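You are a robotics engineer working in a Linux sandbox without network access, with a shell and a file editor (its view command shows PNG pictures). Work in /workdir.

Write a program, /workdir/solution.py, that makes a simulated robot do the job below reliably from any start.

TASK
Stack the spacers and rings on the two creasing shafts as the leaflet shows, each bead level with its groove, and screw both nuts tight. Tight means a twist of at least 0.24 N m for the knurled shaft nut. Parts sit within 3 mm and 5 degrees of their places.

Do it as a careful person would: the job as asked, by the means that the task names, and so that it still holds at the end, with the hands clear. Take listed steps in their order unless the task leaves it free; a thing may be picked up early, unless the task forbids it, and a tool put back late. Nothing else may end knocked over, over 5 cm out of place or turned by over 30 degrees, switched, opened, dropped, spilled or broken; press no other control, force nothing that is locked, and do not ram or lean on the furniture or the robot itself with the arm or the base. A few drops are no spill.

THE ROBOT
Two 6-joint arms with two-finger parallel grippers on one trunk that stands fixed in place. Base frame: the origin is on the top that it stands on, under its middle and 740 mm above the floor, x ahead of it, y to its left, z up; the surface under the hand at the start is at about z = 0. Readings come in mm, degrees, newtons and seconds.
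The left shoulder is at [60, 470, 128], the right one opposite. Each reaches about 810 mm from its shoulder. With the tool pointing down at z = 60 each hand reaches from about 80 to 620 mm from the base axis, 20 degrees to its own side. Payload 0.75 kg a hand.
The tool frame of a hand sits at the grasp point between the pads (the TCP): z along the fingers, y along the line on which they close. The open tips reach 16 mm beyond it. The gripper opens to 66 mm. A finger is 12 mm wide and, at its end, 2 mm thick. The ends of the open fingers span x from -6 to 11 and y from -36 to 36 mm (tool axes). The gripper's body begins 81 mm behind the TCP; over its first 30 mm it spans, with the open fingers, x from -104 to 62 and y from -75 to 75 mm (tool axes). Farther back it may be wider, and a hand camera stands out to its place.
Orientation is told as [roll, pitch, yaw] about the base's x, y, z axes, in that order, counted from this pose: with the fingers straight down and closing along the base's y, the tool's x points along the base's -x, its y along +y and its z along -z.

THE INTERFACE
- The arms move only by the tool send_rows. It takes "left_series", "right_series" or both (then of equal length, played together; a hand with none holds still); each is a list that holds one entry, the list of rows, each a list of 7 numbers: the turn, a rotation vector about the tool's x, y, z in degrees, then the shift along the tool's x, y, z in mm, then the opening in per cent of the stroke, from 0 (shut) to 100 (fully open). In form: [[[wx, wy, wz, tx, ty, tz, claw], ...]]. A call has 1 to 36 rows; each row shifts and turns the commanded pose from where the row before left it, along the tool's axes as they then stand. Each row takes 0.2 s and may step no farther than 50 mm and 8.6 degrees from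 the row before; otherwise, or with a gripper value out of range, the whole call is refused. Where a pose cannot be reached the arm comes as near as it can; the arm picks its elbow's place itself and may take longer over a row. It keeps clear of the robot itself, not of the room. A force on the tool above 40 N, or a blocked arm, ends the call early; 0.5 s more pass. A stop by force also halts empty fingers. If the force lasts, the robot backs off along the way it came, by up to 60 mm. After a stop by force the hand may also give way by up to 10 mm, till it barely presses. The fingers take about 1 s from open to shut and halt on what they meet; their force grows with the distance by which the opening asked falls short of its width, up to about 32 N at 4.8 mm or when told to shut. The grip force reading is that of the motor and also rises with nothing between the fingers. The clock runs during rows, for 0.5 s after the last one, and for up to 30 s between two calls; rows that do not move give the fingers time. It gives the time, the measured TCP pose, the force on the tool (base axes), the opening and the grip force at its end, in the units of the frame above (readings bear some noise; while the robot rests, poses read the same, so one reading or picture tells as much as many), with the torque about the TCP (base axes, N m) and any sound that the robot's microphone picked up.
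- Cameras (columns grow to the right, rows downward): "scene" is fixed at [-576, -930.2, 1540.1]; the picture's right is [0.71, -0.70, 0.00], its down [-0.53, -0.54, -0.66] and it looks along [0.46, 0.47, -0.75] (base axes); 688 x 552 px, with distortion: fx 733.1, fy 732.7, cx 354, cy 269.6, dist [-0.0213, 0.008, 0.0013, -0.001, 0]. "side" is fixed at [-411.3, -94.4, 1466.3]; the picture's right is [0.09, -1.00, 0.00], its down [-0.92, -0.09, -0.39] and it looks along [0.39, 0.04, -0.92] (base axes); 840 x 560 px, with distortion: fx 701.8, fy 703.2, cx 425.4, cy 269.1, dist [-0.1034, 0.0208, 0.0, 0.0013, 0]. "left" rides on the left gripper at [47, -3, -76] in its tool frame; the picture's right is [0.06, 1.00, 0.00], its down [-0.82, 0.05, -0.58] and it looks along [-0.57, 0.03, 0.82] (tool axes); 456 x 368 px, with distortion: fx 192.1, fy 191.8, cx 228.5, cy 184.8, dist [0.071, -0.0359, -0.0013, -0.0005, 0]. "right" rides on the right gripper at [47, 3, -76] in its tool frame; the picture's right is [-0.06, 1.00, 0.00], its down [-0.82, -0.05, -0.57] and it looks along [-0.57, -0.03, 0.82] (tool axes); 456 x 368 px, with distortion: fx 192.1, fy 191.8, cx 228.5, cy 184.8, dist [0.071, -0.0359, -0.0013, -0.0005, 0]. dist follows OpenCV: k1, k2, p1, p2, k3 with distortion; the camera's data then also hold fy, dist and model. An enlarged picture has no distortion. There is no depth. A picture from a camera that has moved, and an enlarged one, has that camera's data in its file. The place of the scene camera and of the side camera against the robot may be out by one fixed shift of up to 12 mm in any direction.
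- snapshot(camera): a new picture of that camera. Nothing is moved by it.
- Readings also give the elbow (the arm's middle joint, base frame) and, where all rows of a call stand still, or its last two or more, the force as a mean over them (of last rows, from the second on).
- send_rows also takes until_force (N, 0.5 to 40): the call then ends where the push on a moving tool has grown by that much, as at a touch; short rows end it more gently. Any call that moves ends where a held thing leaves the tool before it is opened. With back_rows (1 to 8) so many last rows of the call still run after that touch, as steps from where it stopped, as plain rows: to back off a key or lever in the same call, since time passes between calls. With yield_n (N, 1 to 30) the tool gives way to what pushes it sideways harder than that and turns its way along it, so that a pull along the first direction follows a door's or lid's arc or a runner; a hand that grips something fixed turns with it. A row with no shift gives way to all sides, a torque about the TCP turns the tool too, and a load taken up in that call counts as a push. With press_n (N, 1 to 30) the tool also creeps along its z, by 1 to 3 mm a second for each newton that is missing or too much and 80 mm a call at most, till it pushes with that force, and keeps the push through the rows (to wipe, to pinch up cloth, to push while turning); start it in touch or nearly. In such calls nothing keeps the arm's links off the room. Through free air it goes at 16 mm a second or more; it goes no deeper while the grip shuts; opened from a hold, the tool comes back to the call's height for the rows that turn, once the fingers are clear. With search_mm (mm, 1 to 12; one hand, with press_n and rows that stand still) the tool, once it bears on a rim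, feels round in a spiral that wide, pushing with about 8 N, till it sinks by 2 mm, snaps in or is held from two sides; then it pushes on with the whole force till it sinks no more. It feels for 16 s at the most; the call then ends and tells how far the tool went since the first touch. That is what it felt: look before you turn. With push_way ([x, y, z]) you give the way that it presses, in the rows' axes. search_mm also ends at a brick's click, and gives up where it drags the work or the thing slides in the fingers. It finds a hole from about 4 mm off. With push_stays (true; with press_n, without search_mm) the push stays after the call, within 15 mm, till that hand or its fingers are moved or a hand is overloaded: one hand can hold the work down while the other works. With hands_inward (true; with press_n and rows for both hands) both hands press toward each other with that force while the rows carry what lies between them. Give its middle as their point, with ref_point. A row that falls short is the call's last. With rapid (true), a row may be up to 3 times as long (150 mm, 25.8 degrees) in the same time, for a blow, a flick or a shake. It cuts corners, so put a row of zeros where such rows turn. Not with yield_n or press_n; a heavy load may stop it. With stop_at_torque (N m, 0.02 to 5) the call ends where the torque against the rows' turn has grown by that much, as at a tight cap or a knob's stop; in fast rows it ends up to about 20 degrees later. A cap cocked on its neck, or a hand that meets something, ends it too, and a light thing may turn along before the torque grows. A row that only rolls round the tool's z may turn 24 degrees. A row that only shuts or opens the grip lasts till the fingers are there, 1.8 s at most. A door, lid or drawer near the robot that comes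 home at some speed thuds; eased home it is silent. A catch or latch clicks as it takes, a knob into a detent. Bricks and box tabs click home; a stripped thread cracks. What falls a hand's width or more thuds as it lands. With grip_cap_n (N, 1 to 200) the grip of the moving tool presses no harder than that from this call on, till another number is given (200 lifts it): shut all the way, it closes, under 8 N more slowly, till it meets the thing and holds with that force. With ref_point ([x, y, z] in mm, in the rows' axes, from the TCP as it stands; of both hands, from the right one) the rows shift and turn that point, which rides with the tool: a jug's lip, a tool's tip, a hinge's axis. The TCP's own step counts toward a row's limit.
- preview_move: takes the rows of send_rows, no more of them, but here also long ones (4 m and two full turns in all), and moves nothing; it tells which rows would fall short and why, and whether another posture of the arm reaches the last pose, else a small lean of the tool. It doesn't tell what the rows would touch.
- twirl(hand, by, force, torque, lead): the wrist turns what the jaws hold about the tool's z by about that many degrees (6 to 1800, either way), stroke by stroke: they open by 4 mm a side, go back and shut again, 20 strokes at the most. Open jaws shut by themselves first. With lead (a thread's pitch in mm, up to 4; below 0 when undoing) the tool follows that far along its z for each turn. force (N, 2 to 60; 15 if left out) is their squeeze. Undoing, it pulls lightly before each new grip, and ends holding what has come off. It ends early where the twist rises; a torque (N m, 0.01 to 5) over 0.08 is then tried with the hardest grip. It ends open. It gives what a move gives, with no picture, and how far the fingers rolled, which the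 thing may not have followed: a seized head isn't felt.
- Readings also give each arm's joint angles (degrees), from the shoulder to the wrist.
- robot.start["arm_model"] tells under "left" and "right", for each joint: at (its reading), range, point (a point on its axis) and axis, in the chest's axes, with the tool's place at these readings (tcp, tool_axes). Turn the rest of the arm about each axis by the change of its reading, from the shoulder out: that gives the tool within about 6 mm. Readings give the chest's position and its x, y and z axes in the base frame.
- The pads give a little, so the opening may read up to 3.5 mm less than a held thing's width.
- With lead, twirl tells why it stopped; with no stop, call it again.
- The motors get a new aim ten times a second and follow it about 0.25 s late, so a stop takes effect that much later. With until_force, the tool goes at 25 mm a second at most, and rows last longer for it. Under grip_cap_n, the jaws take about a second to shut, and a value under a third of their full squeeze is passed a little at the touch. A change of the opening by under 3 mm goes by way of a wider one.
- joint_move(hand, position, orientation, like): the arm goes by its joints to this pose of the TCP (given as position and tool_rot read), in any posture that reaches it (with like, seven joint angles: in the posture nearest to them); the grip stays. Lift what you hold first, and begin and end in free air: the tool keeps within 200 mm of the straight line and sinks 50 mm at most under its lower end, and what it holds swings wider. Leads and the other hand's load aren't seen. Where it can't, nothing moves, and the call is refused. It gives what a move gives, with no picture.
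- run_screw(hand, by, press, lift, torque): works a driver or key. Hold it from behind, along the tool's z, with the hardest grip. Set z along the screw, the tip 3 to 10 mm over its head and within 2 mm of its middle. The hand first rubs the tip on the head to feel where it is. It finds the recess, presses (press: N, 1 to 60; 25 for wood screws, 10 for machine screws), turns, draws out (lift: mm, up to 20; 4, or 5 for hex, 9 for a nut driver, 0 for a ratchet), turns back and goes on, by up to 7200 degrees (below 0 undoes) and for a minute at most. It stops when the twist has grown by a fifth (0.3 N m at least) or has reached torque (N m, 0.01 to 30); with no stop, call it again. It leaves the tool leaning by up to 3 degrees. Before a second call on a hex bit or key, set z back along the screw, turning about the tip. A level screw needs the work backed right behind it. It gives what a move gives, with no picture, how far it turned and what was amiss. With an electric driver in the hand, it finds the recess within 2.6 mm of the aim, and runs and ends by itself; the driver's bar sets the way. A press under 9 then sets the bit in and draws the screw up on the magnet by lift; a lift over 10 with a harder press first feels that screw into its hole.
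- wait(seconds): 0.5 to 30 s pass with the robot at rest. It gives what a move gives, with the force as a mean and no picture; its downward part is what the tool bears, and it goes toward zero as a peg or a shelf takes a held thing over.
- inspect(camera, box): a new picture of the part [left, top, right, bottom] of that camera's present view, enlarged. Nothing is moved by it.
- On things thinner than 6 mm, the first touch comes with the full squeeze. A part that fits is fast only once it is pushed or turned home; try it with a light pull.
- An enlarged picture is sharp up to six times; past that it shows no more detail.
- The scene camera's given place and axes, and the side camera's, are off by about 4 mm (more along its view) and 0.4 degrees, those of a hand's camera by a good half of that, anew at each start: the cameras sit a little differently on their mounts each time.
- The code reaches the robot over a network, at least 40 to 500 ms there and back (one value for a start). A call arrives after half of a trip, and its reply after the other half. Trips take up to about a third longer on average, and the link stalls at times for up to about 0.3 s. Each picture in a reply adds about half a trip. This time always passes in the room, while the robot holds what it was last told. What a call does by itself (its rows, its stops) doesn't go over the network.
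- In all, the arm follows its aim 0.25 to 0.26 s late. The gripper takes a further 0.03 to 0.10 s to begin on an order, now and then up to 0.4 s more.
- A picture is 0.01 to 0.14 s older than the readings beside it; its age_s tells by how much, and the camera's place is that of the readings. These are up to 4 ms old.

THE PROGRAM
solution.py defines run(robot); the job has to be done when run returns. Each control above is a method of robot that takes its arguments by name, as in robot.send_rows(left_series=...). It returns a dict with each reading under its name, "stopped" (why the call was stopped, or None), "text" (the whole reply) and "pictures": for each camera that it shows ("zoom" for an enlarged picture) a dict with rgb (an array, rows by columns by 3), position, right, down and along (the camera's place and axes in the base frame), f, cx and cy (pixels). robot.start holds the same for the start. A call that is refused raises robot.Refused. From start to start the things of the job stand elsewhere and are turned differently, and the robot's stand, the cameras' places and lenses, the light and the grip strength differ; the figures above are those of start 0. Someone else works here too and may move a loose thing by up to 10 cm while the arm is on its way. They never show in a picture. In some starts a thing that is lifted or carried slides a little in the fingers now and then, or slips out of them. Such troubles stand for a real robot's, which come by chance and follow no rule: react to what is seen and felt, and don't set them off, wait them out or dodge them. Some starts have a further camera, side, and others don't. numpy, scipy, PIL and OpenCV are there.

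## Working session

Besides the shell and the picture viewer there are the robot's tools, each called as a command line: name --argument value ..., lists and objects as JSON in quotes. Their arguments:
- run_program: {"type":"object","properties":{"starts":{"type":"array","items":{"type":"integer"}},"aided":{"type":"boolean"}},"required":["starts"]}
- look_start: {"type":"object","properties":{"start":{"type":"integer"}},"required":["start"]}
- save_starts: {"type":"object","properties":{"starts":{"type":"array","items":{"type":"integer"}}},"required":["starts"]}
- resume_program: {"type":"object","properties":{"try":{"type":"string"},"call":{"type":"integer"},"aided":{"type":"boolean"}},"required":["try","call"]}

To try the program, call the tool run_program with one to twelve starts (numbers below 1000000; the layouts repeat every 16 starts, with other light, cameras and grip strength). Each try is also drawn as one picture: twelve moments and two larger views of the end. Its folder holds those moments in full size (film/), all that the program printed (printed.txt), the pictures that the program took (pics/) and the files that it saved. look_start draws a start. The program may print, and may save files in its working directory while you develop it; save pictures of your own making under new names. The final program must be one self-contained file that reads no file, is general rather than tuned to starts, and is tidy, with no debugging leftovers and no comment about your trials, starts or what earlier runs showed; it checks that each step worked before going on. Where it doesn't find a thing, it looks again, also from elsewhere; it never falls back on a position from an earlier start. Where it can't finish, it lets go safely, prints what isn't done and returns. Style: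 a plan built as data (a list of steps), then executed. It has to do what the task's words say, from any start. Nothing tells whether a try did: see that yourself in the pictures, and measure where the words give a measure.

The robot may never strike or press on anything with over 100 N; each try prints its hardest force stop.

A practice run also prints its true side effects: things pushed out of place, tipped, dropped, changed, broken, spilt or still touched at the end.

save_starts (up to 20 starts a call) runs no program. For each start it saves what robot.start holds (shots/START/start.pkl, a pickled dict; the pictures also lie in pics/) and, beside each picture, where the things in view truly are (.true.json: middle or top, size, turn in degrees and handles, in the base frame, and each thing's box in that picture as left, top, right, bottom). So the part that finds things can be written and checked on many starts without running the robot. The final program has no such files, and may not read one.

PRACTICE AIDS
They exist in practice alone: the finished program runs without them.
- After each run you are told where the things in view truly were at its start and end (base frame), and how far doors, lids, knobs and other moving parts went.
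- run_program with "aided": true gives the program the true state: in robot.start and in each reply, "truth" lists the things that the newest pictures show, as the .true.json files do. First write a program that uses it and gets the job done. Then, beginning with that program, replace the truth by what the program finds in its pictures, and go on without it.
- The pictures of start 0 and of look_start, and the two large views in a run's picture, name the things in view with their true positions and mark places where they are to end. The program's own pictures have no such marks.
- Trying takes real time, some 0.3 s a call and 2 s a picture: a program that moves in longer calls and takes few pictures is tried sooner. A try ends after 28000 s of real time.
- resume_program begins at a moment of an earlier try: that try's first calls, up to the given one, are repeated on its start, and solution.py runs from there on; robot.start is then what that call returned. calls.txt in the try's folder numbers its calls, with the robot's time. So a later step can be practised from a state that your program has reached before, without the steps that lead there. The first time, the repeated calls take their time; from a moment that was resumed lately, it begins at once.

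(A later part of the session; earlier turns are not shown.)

View /workdir/dev/m_scene0.png

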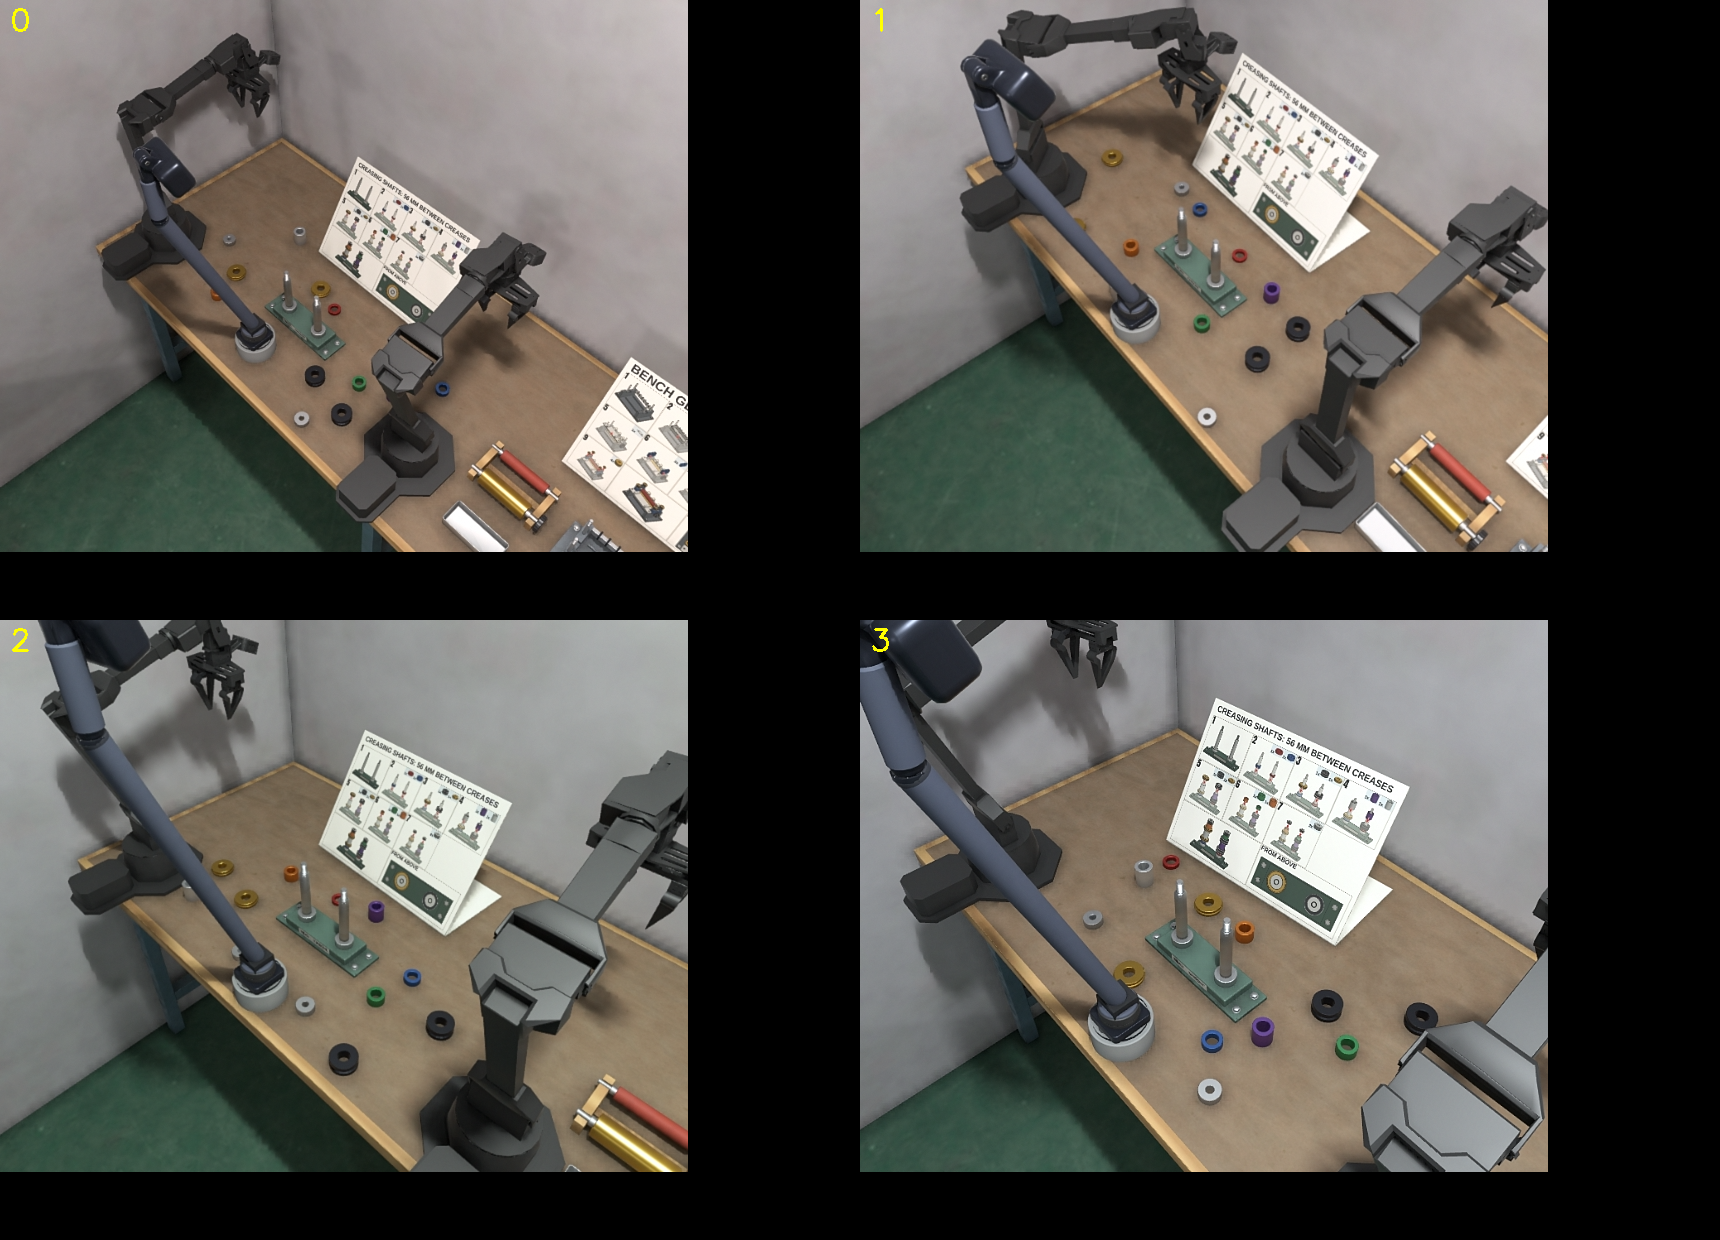

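View /workdir/dev/m_side0.png

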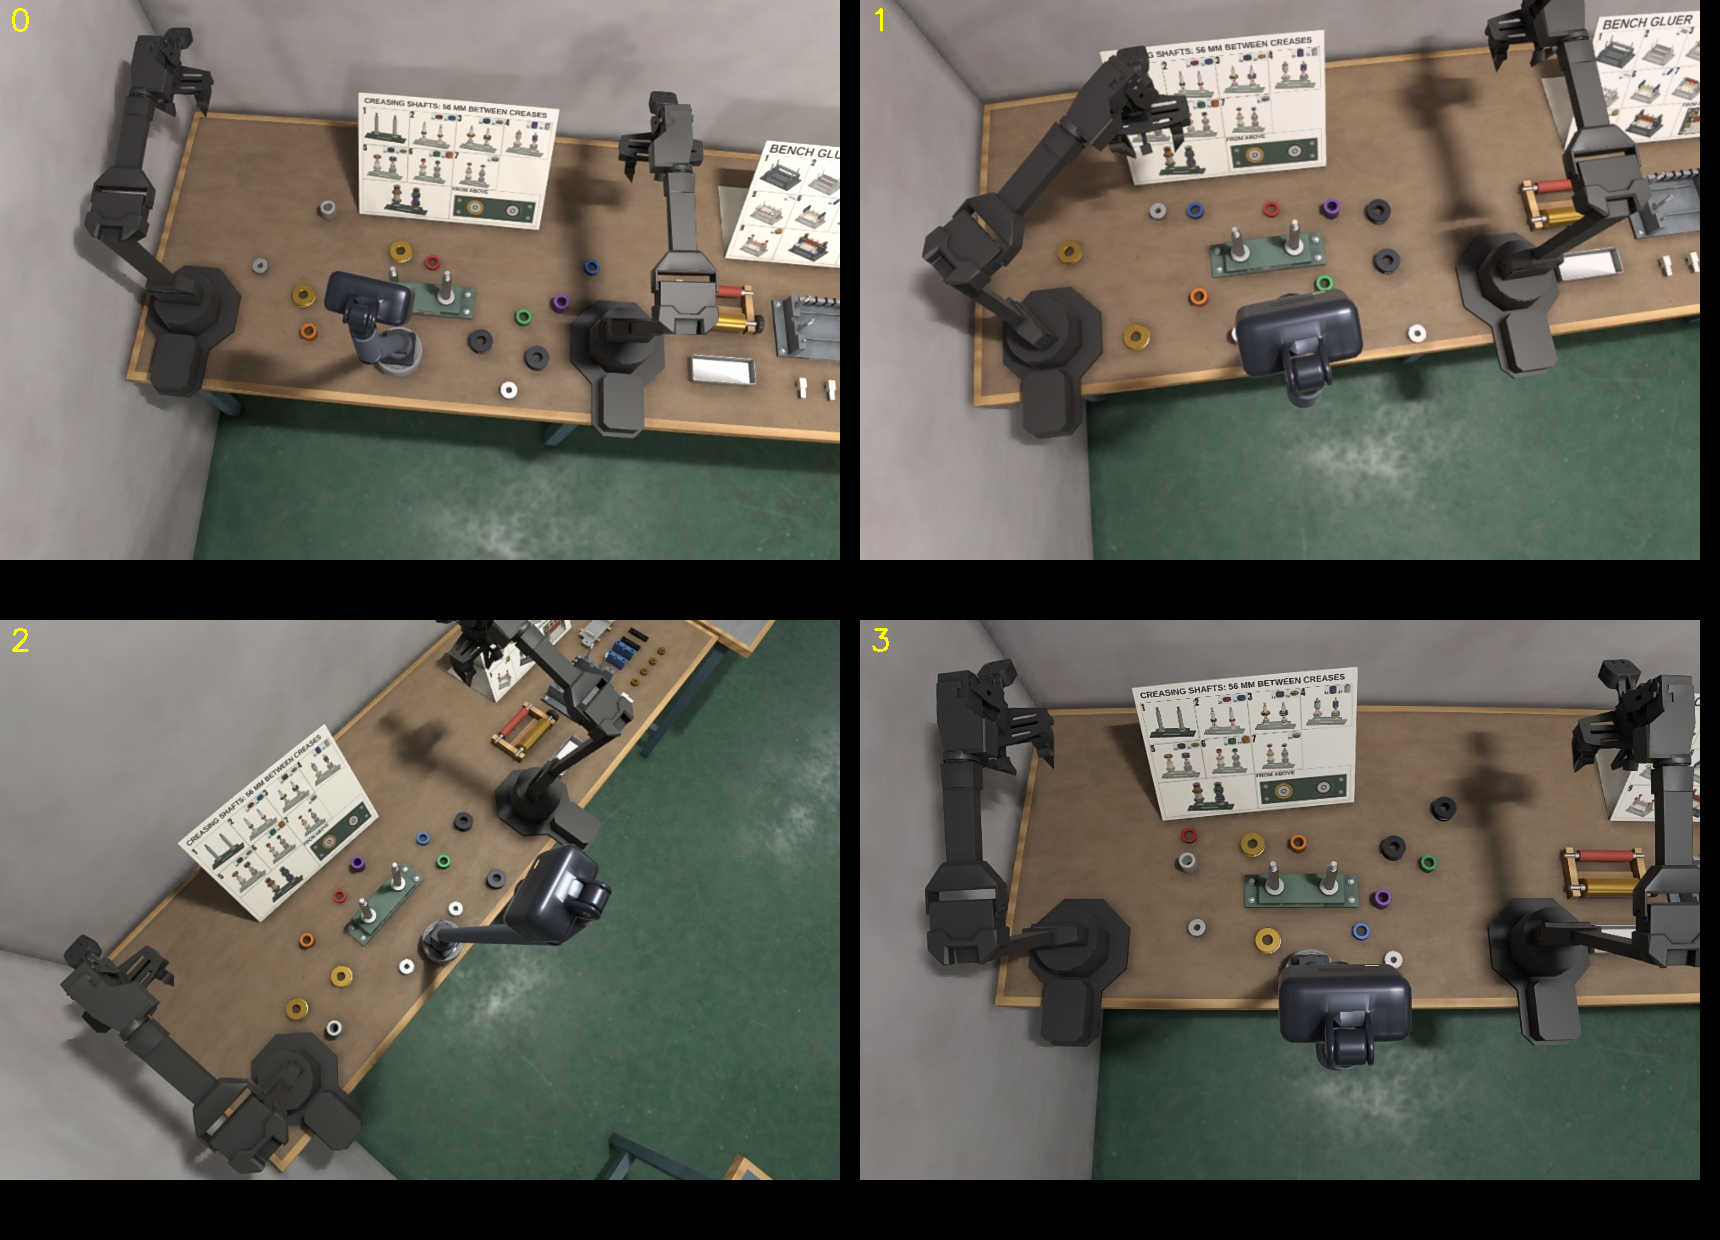

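```bash
cd /workdir; python3 -c "
import pickle, cv2, numpy as np
for cam in ['scene','side']:
    ims=[]
    for s in range(4,16):
        d=pickle.load(open(f'shots/{s}/start.pkl','rb'))
        im=d['pictures'][cam]['rgb'][:,:,::-1].copy()
        im=cv2.resize(im,None,fx=0.72 if cam=='scene' else 0.62,fy=0.72 if cam=='scene' else 0.62,interpolation=cv2.INTER_AREA)
        cv2.putText(im,str(s),(10,30),0,1,(0,255,255),2)
        ims.append(im)
    cv2.imwrite(f'dev/m_{cam}r.png',np.vstack([np.hstack(ims[i*4:i*4+4]) for i in range(3)]))
"; grep -A4 == /tmp/o.txt | grep -v -e ' left \[' -e ' right \[' | tail -36 | cut -c1-150; grep -v -e 'ring' -e spacer -e nut -e roller -e trough /tmp/o.txt | grep "('"
```

```text
--
== 7 ['scene', 'right', 'left', 'side'] [282.5, 58.1, 287.2] [396.8, -470.3, 283.6] [0.1, -0.0, 128.0] [0.9, 0.4, -0.3]
    scene [ -590.5 -1362.1  1102.4] [ 0.458   0.7217 -0.519 ] 733.1 (552, 688, 3) [-0.0213  0.008   0.0013 -0.001   0.    ]
    side [ -90.5 -288.1 1140.8] [ 0.2442  0.2391 -0.9398] 534.8 (560, 840, 3) [-0.1034  0.0208  0.      0.0013  0.    ]
--
== 8 ['scene', 'right', 'left', 'side'] [300.8, 470.1, 324.8] [300.5, -469.8, 325.2] [-0.1, -0.0, 128.0] [0.1, 0.7, 0.0]
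    scene [-434.7 -940.8  938.9] [ 0.4464  0.6905 -0.5692] 733.1 (552, 688, 3) [-0.0213  0.008   0.0013 -0.001   0.    ]
    side [-114.5  -39.6 1145.8] [ 0.2763 -0.0177 -0.9609] 496.3 (560, 840, 3) [-0.1034  0.0208  0.      0.0013  0.    ]
--
== 9 ['scene', 'right', 'left', 'side'] [300.9, 469.5, 325.4] [300.6, -470.3, 325.2] [-0.0, 0.1, 128.0] [0.0, 0.5, 0.1]
    scene [ -478.  -1170.4  1310.7] [ 0.3829  0.6756 -0.63  ] 733.1 (552, 688, 3) [-0.0213  0.008   0.0013 -0.001   0.    ]
    side [ -82.  -127.4 1147.6] [ 0.2965  0.0543 -0.9535] 557.1 (560, 840, 3) [-0.1034  0.0208  0.      0.0013  0.    ]
--
== 10 ['scene', 'right', 'left', 'side'] [300.7, 469.6, 324.6] [300.3, -470.4, 324.8] [-0.0, -0.0, 128.1] [0.2, 0.7, 0.1]
    scene [-373.3 -584.3 1279.2] [ 0.4097  0.4299 -0.8046] 733.1 (552, 688, 3) [-0.0213  0.008   0.0013 -0.001   0.    ]
    side [-122.5    3.5 1144.5] [ 0.2365  0.001  -0.9716] 593.7 (560, 840, 3) [-0.1034  0.0208  0.      0.0013  0.    ]
--
== 11 ['scene', 'right', 'left', 'side'] [300.4, 469.8, 325.0] [300.9, -470.4, 324.9] [-0.1, 0.0, 127.8] [0.1, 0.6, 0.0]
    scene [-260.3 -480.   968.7] [ 0.3721  0.508  -0.7769] 571.5 (552, 688, 3) [-0.0213  0.008   0.0013 -0.001   0.    ]
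    side [-306.3  -65.6 1464.5] [ 0.3203  0.0286 -0.9469] 701.8 (560, 840, 3) [-0.1034  0.0208  0.      0.0013  0.    ]
--
== 12 ['scene', 'right', 'left', 'side'] [284.1, 51.5, 287.1] [397.0, -469.5, 281.7] [-0.0, 0.0, 128.1] [0.9, 0.4, -0.3]
    scene [-621.9 -812.6  857.3] [ 0.6337  0.5505 -0.5434] 733.1 (552, 688, 3) [-0.0213  0.008   0.0013 -0.001   0.    ]
    side [-110.4 -119.9 1073.8] [ 0.2699  0.0449 -0.9618] 642.0 (560, 840, 3) [-0.1034  0.0208  0.      0.0013  0.    ]
--
== 13 ['scene', 'right', 'left', 'side'] [396.4, 470.9, 283.5] [322.8, -369.0, 289.3] [0.1, 0.0, 127.9] [0.1, 0.8, -0.2]
    scene [-289.3 -478.   947.6] [ 0.3925  0.4363 -0.8097] 476.3 (552, 688, 3) [-0.0213  0.008   0.0013 -0.001   0.    ]
    side [-294.3  112.  1485.1] [ 0.2865 -0.0514 -0.9567] 701.8 (560, 840, 3) [-0.1034  0.0208  0.      0.0013  0.    ]
--
== 14 ['scene', 'right', 'left', 'side'] [396.6, 469.4, 283.7] [383.0, -381.2, 289.2] [-0.1, -0.1, 127.9] [0.1, 0.7, -0.2]
    scene [-290.5 -372.9  940.5] [ 0.4838  0.3424 -0.8054] 546.1 (552, 688, 3) [-0.0213  0.008   0.0013 -0.001   0.    ]
    side [ 166.3  228.8 1138.7] [-0.0867 -0.2122 -0.9734] 668.1 (560, 840, 3) [-0.1034  0.0208  0.      0.0013  0.    ]
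--
== 15 ['scene', 'right', 'left', 'side'] [279.2, 72.8, 287.9] [396.7, -471.0, 280.8] [-0.1, -0.2, 127.8] [0.8, 0.5, -0.3]
    scene [-468.2 -676.6 1171.3] [ 0.5101  0.4284 -0.7458] 733.1 (552, 688, 3) [-0.0213  0.008   0.0013 -0.001   0.    ]
    side [-372.6  -93.2 1401.4] [ 0.3855  0.0145 -0.9226] 701.8 (560, 840, 3) [-0.1034  0.0208  0.      0.0013  0.    ]
       ('leaflet', (467.0, 73.0, 133.0)) [420.0, 193.0, 265.0] 0
       ('leaflet', (435.0, 8.0, 133.0)) [420.0, 193.0, 265.0] 0
       ('leaflet', (449.0, 47.0, 133.0)) [420.0, 193.0, 265.0] 0
       ('leaflet', (455.0, 12.0, 133.0)) [420.0, 193.0, 265.0] 0
       ('leaflet', (403.0, -50.0, 133.0)) [420.0, 193.0, 265.0] 0
       ('leaflet', (416.0, -74.0, 133.0)) [420.0, 193.0, 265.0] 0
```

View /workdir/dev/m_scener.png

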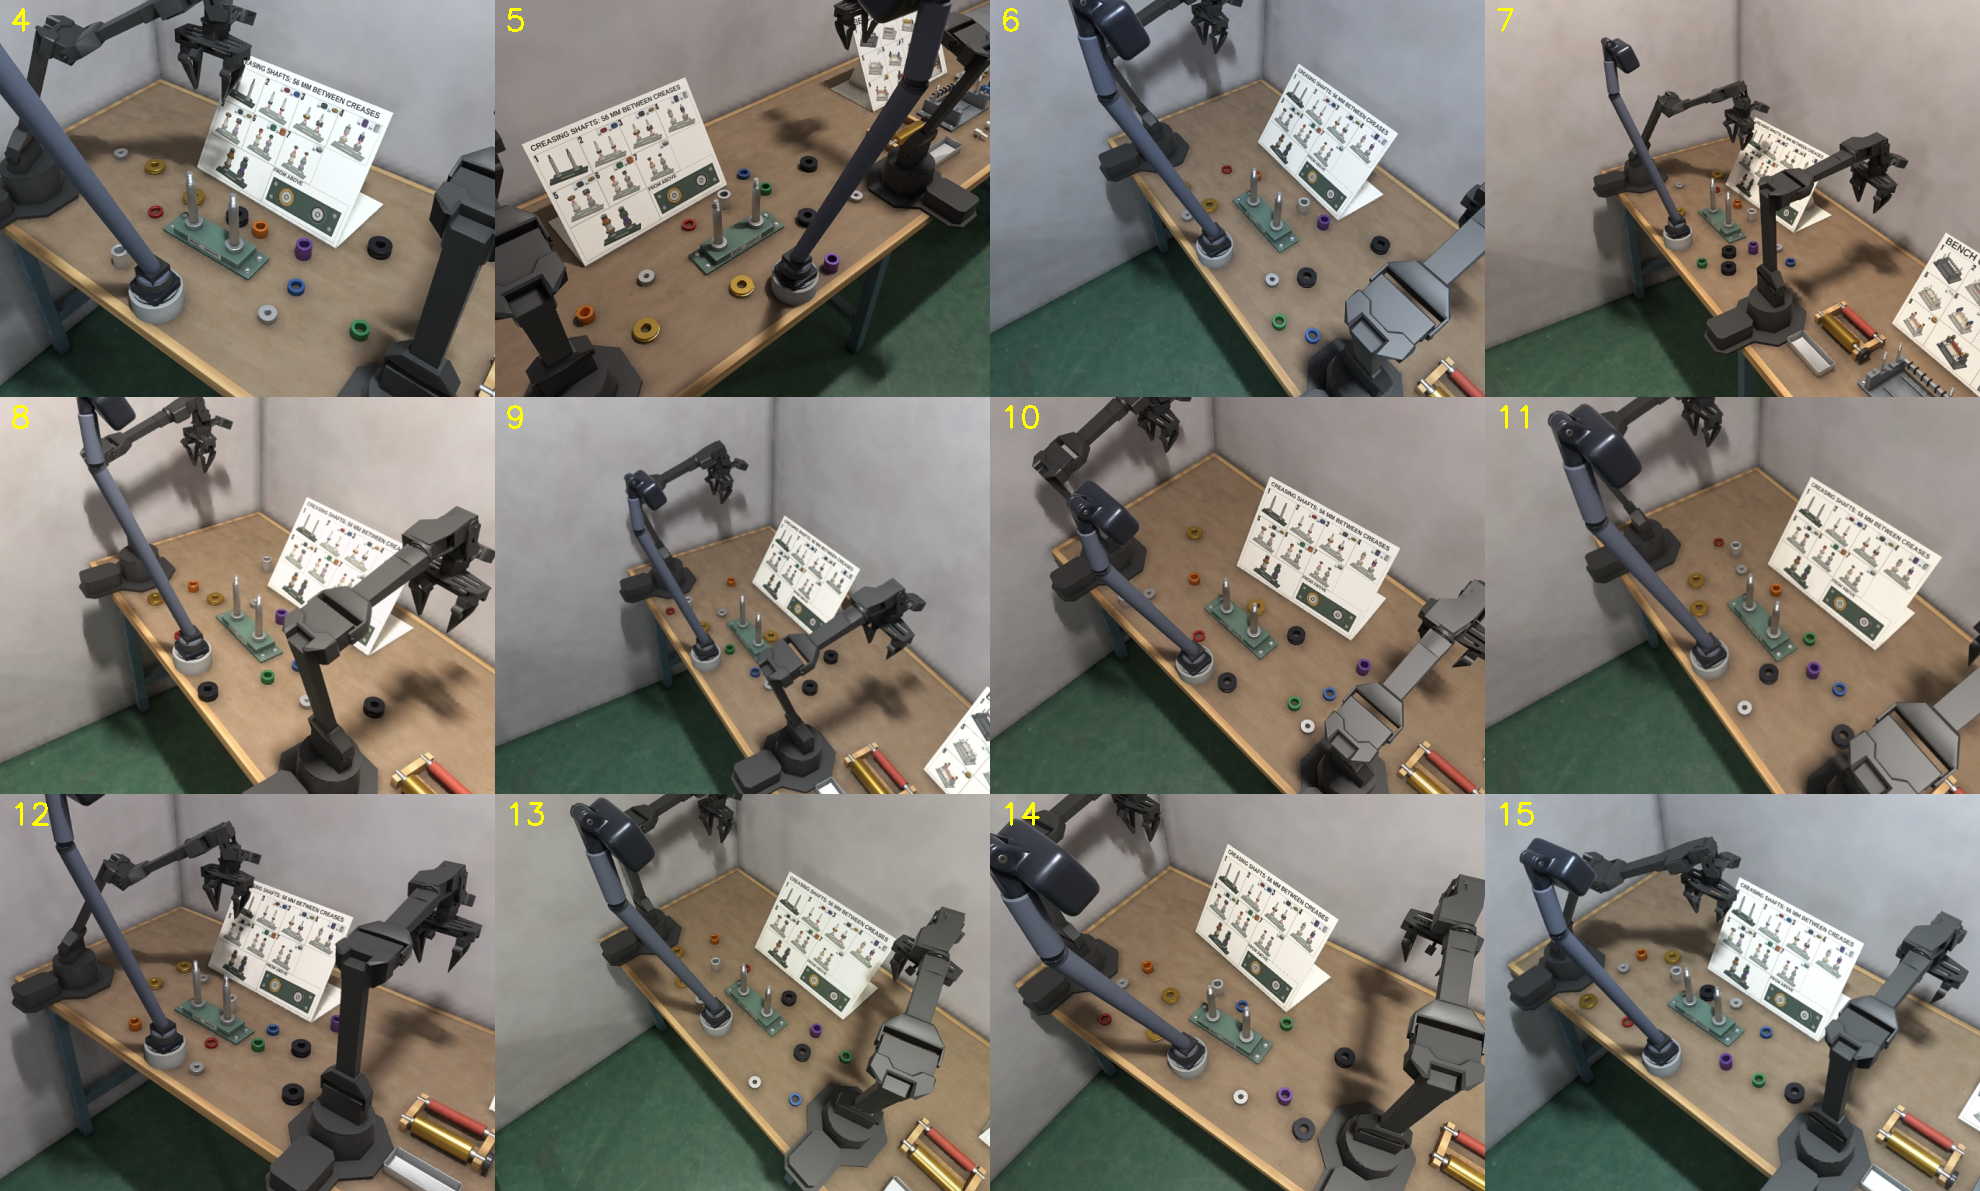

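View /workdir/dev/m_sider.png

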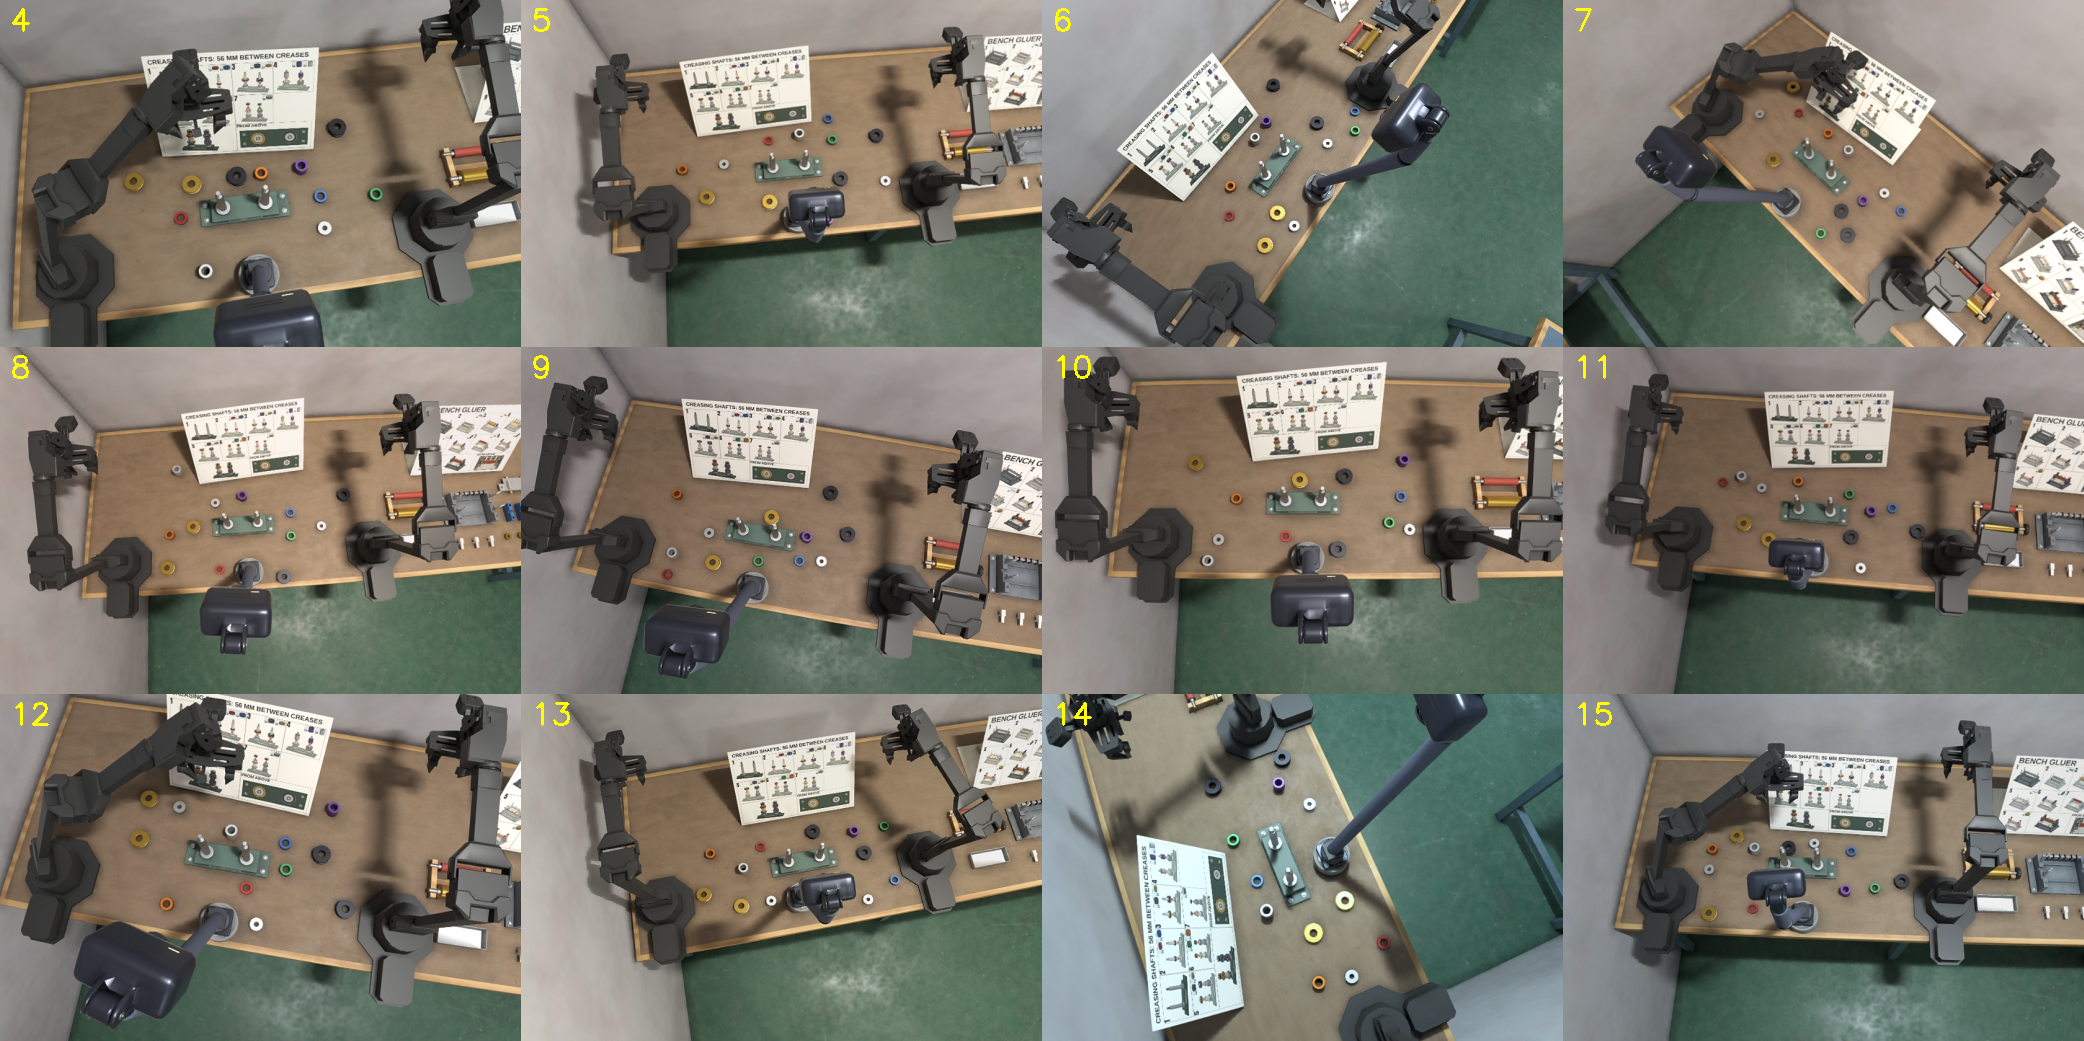

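```bash
cd /workdir; cat > solution.py <<'EOF'
import numpy as np, cv2, pickle
def run(robot):
    print(robot.start.keys())
    if 'truth' in robot.start: print(robot.start['truth'])
    print([m for m in dir(robot) if not m.startswith('_')])
    boxes=[('side',[270,40,400,130]),('side',[380,40,505,130]),('side',[270,110,400,205]),('side',[380,110,505,205]),('side',[265,35,505,205]),
           ('scene',[280,250,420,400]),('side',[375,225,505,300])]
    for c,b in boxes:
        r=robot.inspect(camera=c,box=b)
        p=r['pictures']['zoom']
        print(r['text'][:300], {k:(v.shape if k=='rgb' else v) for k,v in p.items()})
EOF
```

```text
(no output)
```

run_program --starts '[3]' --aided true

```text
start 3: the program ran to its end; ended at 1 s after 7 calls; force stops 0; side effects: none; picture: runs/002_start3/film.png
truly, at the start (base frame, mm): blue spacer middle [93.0, -106.0, 7.0], turned 107.0 degrees; brass bead ring middle [282.0, 118.0, 7.0], turned -143.0 degrees; silver spacer middle [235.0, 250.0, 21.0], turned -55.0 degrees; brass bead ring middle [75.0, 84.0, 7.0], turned -38.0 degrees; orange spacer middle [282.0, 21.0, 12.0], turned -41.0 degrees; red spacer middle [305.0, 256.0, 5.0], turned -87.0 degrees; black groove ring middle [365.0, -297.0, 11.0], turned 145.0 degrees; purple spacer middle [157.0, -150.0, 17.0], turned -140.0 degrees; black groove ring middle [273.0, -181.0, 11.0], turned 120.0 degrees; green spacer middle [238.0, -252.0, 10.0], turned -160.0 degrees; knurled shaft nut middle [100.0, 227.0, 8.0], turned 33.0 degrees; knurled shaft nut middle [33.0, -167.0, 8.0], turned -53.0 degrees; rubber feed roller middle [252.0, -635.0, 24.0], turned 180.0 degrees; roller rest middle [215.0, -635.0, 14.0], turned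 -90.0 degrees; brass glue roller middle [180.0, -641.0, 25.0], turned 180.0 degrees; glue trough middle [70.0, -645.0, 14.0], turned -90.0 degrees
truly, at the end (base frame, mm): blue spacer middle [93.0, -106.0, 7.0], turned 107.0 degrees; brass bead ring middle [282.0, 118.0, 7.0], turned -143.0 degrees; silver spacer middle [235.0, 250.0, 21.0], turned -55.0 degrees; brass bead ring middle [75.0, 84.0, 7.0], turned -38.0 degrees; orange spacer middle [282.0, 21.0, 12.0], turned -41.0 degrees; red spacer middle [305.0, 256.0, 5.0], turned -87.0 degrees; black groove ring middle [365.0, -297.0, 11.0], turned 145.0 degrees; purple spacer middle [157.0, -150.0, 17.0], turned -140.0 degrees; black groove ring middle [273.0, -181.0, 11.0], turned 120.0 degrees; green spacer middle [238.0, -252.0, 10.0], turned -160.0 degrees; knurled shaft nut middle [100.0, 227.0, 8.0], turned 33.0 degrees; knurled shaft nut middle [33.0, -167.0, 8.0], turned -53.0 degrees; rubber feed roller middle [252.0, -635.0, 24.0], turned 180.0 degrees; roller rest middle [215.0, -635.0, 14.0], turned -90.0 degrees; brass glue roller middle [180.0, -641.0, 25.0], turned 180.0 degrees; glue trough middle [70.0, -645.0, 14.0], turned -90.0 degrees
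_z': [0.0, 28.0]}, {'name': 'brass glue roller', 'centre': [180.0, -641.0, 25.0], 'size': [42.0, 42.0, 191.0], 'yaw': 180.0, 'tilt': 90, 'foot_top_z': [0.0, 50.0]}, {'name': 'glue trough', 'centre': [70.0, -645.0, 14.0], 'size': [137.0, 56.0, 28.0], 'yaw': -90.0, 'tilt': 0, 'foot_top_z': [0.0, 28.0]}]
['Refused', 'start']
5.95 times; it has an f, cx and cy of its own {'position': array([-171.1,   39.8, 1128.6]), 'right': array([-0.0028, -1.    ,  0.    ]), 'down': array([-0.9534,  0.0027, -0.3018]), 'along': array([ 3.018e-01, -9.000e-04, -9.534e-01]), 'f': 3385.7, 'cx': 971.0, 'cy': 1396.1, 'age_s': 0.113, 'rgb': (564, 840, 3)}
6.05 times; it has an f, cx and cy of its own {'position': array([-171.1,   39.8, 1128.6]), 'right': array([-0.0028, -1.    ,  0.    ]), 'down': array([-0.9534,  0.0027, -0.3018]), 'along': array([ 3.018e-01, -9.000e-04, -9.534e-01]), 'f': 3441.6, 'cx': 315.1, 'cy': 1409.2, 'age_s': 0.116, 'rgb': (564, 840, 3)}
5.79 times; it has an f, cx and cy of its own {'position': array([-171.1,   39.8, 1128.6]), 'right': array([-0.0028, -1.    ,  0.    ]), 'down': array([-0.9534,  0.0027, -0.3018]), 'along': array([ 3.018e-01, -9.000e-04, -9.534e-01]), 'f': 3294.6, 'cx': 951.4, 'cy': 935.1, 'age_s': 0.106, 'rgb': (564, 840, 3)}
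5.86 times; it has an f, cx and cy of its own {'position': array([-171.1,   39.8, 1128.6]), 'right': array([-0.0028, -1.    ,  0.    ]), 'down': array([-0.9534,  0.0027, -0.3018]), 'along': array([ 3.018e-01, -9.000e-04, -9.534e-01]), 'f': 3334.8, 'cx': 318.9, 'cy': 939.7, 'age_s': 0.109, 'rgb': (564, 840, 3)}
3.21 times; it has an f, cx and cy of its own {'position': array([-171.1,   39.8, 1128.6]), 'right': array([-0.0028, -1.    ,  0.    ]), 'down': array([-0.9534,  0.0027, -0.3018]), 'along': array([ 3.018e-01, -9.000e-04, -9.534e-01]), 'f': 1825.2, 'cx': 554.7, 'cy': 770.0, 'age_s': 0.122, 'rgb': (564, 840, 3)}
3.65 times; it has an f, cx and cy of its own {'position': array([-285.7, -532.9,  903. ]), 'right': array([ 0.7442, -0.668 ,  0.    ]), 'down': array([-0.4706, -0.5243, -0.7097]), 'along': array([ 0.474 ,  0.5281, -0.7045]), 'f': 2435.9, 'cx': 358.4, 'cy': 71.6, 'age_s': 0.116, 'rgb': (548, 688, 3)}
6.45 times; it has an f, cx and cy of its own {'position': array([-171.1,   39.8, 1128.6]), 'right': array([-0.0028, -1.    ,  0.    ]), 'down': array([-0.9534,  0.0027, -0.3018]), 'along': array([ 3.018e-01, -9.000e-04, -9.534e-01]), 'f': 3668.1, 'cx': 325.4, 'cy': 324.6, 'age_s': 0.126, 'rgb': (564, 840, 3)}
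```

```bash
cd /workdir; ls runs/002_start3 runs/002_start3/pics; head -c 1500 runs/002_start3/printed.txt; cat runs/002_start3/calls.txt; python3 -c "
import cv2,glob,numpy as np
f=sorted(glob.glob('runs/002_start3/pics/*zoom*.png'));print(f)
ims=[cv2.imread(x) for x in f]
cv2.imwrite('dev/leaf.png',np.vstack([np.hstack(ims[:2]),np.hstack(ims[2:4])]))
cv2.imwrite('dev/fix.png',np.hstack([ims[5],ims[6][:548]]))
"
```

```text
runs/002_start3:
calls.txt
film
film.png
pics
printed.txt
solution.py

runs/002_start3/pics:
000_left.json
000_left.png
000_right.json
000_right.png
000_scene.json
000_scene.png
000_side.json
000_side.png
001_zoom.json
001_zoom.png
002_zoom.json
002_zoom.png
003_zoom.json
003_zoom.png
004_zoom.json
004_zoom.png
005_zoom.json
005_zoom.png
006_zoom.json
006_zoom.png
007_zoom.json
007_zoom.png
dict_keys(['stopped', 'text', 'time_s', 'left_position', 'left_tool_rot', 'left_force', 'left_ft_torque', 'left_gripper_width', 'left_grasp_force', 'left_joint angles', 'left_elbow', 'right_position', 'right_tool_rot', 'right_force', 'right_ft_torque', 'right_gripper_width', 'right_grasp_force', 'right_joint angles', 'right_elbow', 'chest position', 'chest axes', 'truth', 'pictures', 'arm_model'])
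[{'name': 'blue spacer', 'centre': [93.0, -106.0, 7.0], 'size': [34.0, 34.0, 14.0], 'yaw': 107.0, 'tilt': 0, 'foot_top_z': [0.0, 14.0]}, {'name': 'brass bead ring', 'centre': [282.0, 118.0, 7.0], 'size': [53.0, 53.0, 14.0], 'yaw': -143.0, 'tilt': 0, 'foot_top_z': [0.0, 14.0]}, {'name': 'silver spacer', 'centre': [235.0, 250.0, 21.0], 'size': [34.0, 34.0, 42.0], 'yaw': -55.0, 'tilt': 0, 'foot_top_z': [0.0, 42.0]}, {'name': 'brass bead ring', 'centre': [75.0, 84.0, 7.0], 'size': [53.0, 53.0, 14.0], 'yaw': -38.0, 'tilt': 0, 'foot_top_z': [0.0, 14.0]}, {'name': 'orange spacer', 'centre': [282.0, 21.0, 12.0], 'size': [34.0, 34.0, 24.0], 'yaw': -41.0, 'tilt': 0, 'foot_top_z': [0.0, 24.0]}, {'name': 'red spacer', 'centre': [305.0, 256.0, 5.0], 'size': [34.0, 34.0, 10.0], 'yaw': -87.0, 'tilt': 0, 'foot_top_z': [0.0, 10.0]}, {'name': 'black groove ring', 'centre': [365.0, -297.0, 11.0], 'size': [50.0, 50.0, 22.0], 'yaw': 145.0, 'tilt': 0, 'foot_top_z': [0.0, 22.0]}, {'name': 'purple spacer', 'centre': [157.0, -150.0, 17.0], 'size': [34.0, 34.0, 34.0], 'yaw': -140.0, 'tilt': 0, 'foot_top_z': 1 0.1 s inspect
2 0.3 s inspect
3 0.5 s inspect
4 0.7 s inspect
5 0.8 s inspect
6 1.0 s inspect
7 1.2 s inspect
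['runs/002_start3/pics/001_zoom.png', 'runs/002_start3/pics/002_zoom.png', 'runs/002_start3/pics/003_zoom.png', 'runs/002_start3/pics/004_zoom.png', 'runs/002_start3/pics/005_zoom.png', 'runs/002_start3/pics/006_zoom.png', 'runs/002_start3/pics/007_zoom.png']
```

View /workdir/dev/leaf.png

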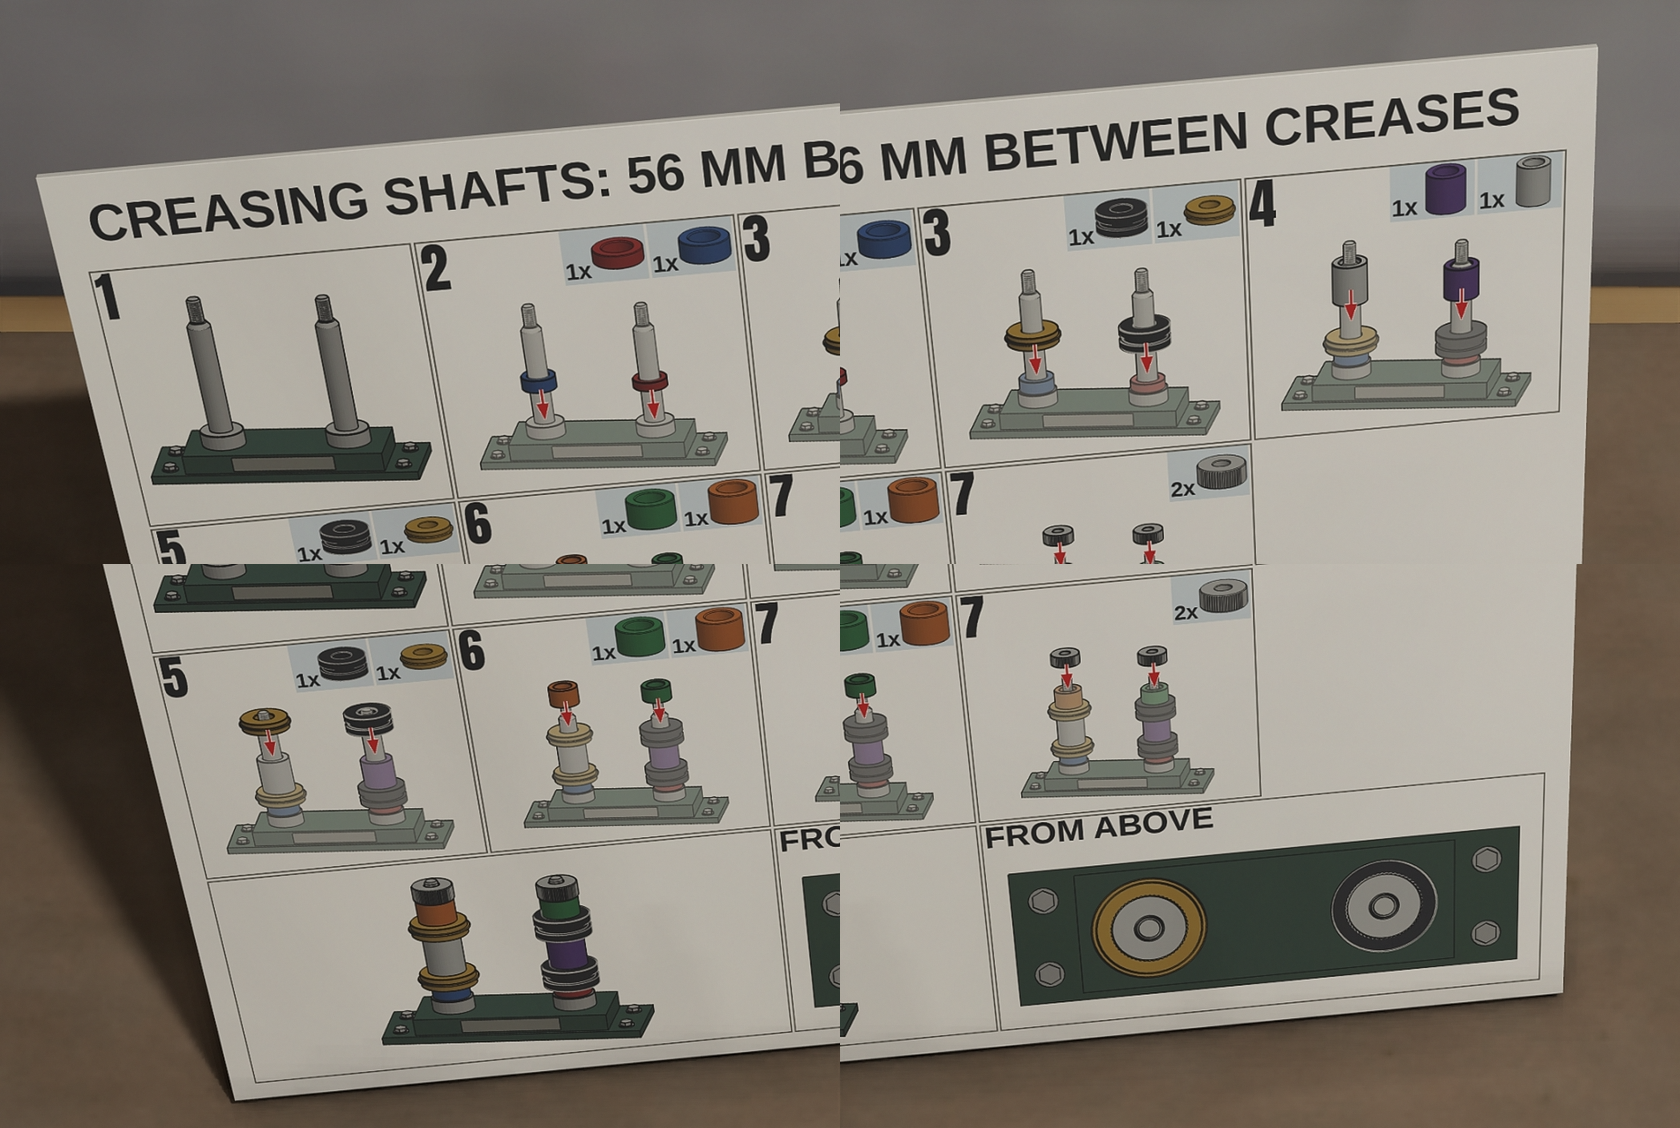

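View /workdir/dev/fix.png

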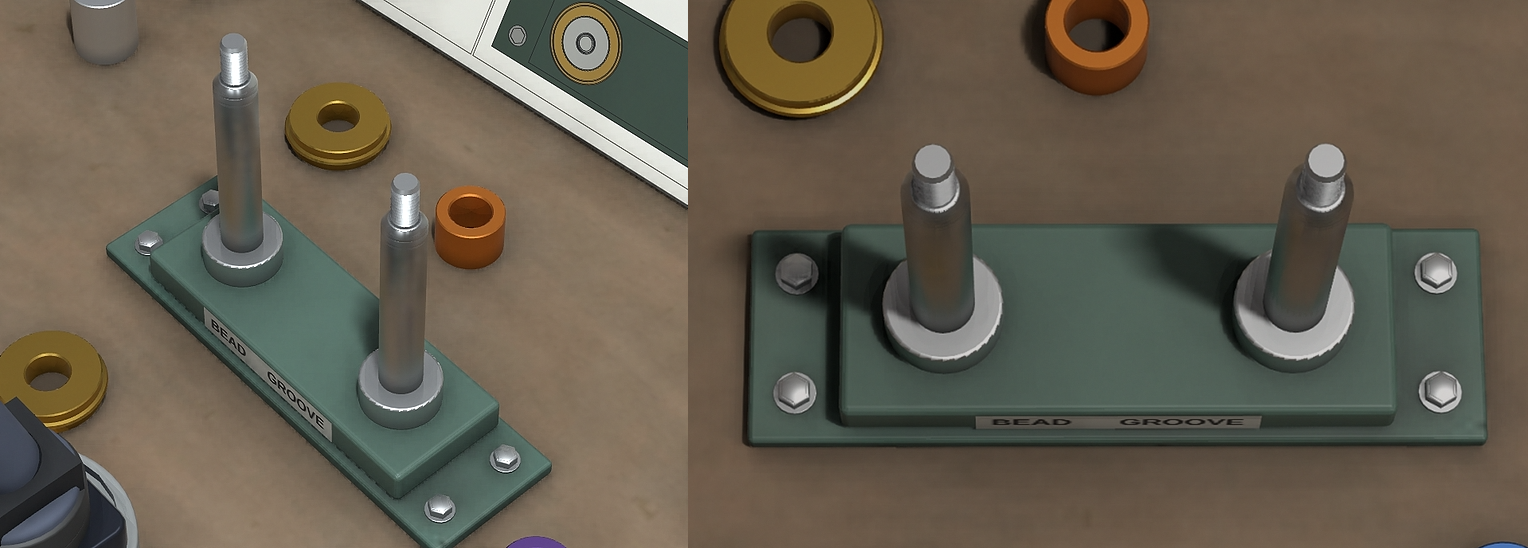

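save_starts --starts '[16,17,18,19,20,21,22,23,24,25,26,27,28,29,30,31,1003,2004,3005,4007]'

```text
shots/16: start.pkl, pics/000_scene.true.json, pics/000_right.true.json, pics/000_left.true.json, pics/000_side.true.json
shots/17: start.pkl, pics/000_scene.true.json, pics/000_right.true.json, pics/000_left.true.json, pics/000_side.true.json
shots/18: start.pkl, pics/000_scene.true.json, pics/000_right.true.json, pics/000_left.true.json, pics/000_side.true.json
shots/19: start.pkl, pics/000_scene.true.json, pics/000_right.true.json, pics/000_left.true.json, pics/000_side.true.json
shots/20: start.pkl, pics/000_scene.true.json, pics/000_right.true.json, pics/000_left.true.json, pics/000_side.true.json
shots/21: start.pkl, pics/000_scene.true.json, pics/000_right.true.json, pics/000_left.true.json, pics/000_side.true.json
shots/22: start.pkl, pics/000_scene.true.json, pics/000_right.true.json, pics/000_left.true.json, pics/000_side.true.json
shots/23: start.pkl, pics/000_scene.true.json, pics/000_right.true.json, pics/000_left.true.json, pics/000_side.true.json
shots/24: start.pkl, pics/000_scene.true.json, pics/000_right.true.json, pics/000_left.true.json, pics/000_side.true.json
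shots/25: start.pkl, pics/000_scene.true.json, pics/000_right.true.json, pics/000_left.true.json, pics/000_side.true.json
shots/26: start.pkl, pics/000_scene.true.json, pics/000_right.true.json, pics/000_left.true.json, pics/000_side.true.json
shots/27: start.pkl, pics/000_scene.true.json, pics/000_right.true.json, pics/000_left.true.json, pics/000_side.true.json
shots/28: start.pkl, pics/000_scene.true.json, pics/000_right.true.json, pics/000_left.true.json, pics/000_side.true.json
shots/29: start.pkl, pics/000_scene.true.json, pics/000_right.true.json, pics/000_left.true.json, pics/000_side.true.json
shots/30: start.pkl, pics/000_scene.true.json, pics/000_right.true.json, pics/000_left.true.json, pics/000_side.true.json
shots/31: start.pkl, pics/000_scene.true.json, pics/000_right.true.json, pics/000_left.true.json, pics/000_side.true.json
shots/1003: start.pkl, pics/000_scene.true.json, pics/000_right.true.json, pics/000_left.true.json, pics/000_side.true.json
shots/2004: start.pkl, pics/000_scene.true.json, pics/000_right.true.json, pics/000_left.true.json, pics/000_side.true.json
shots/3005: start.pkl, pics/000_scene.true.json, pics/000_right.true.json, pics/000_left.true.json, pics/000_side.true.json
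shots/4007: start.pkl, pics/000_scene.true.json, pics/000_right.true.json, pics/000_left.true.json, pics/000_side.true.json
```

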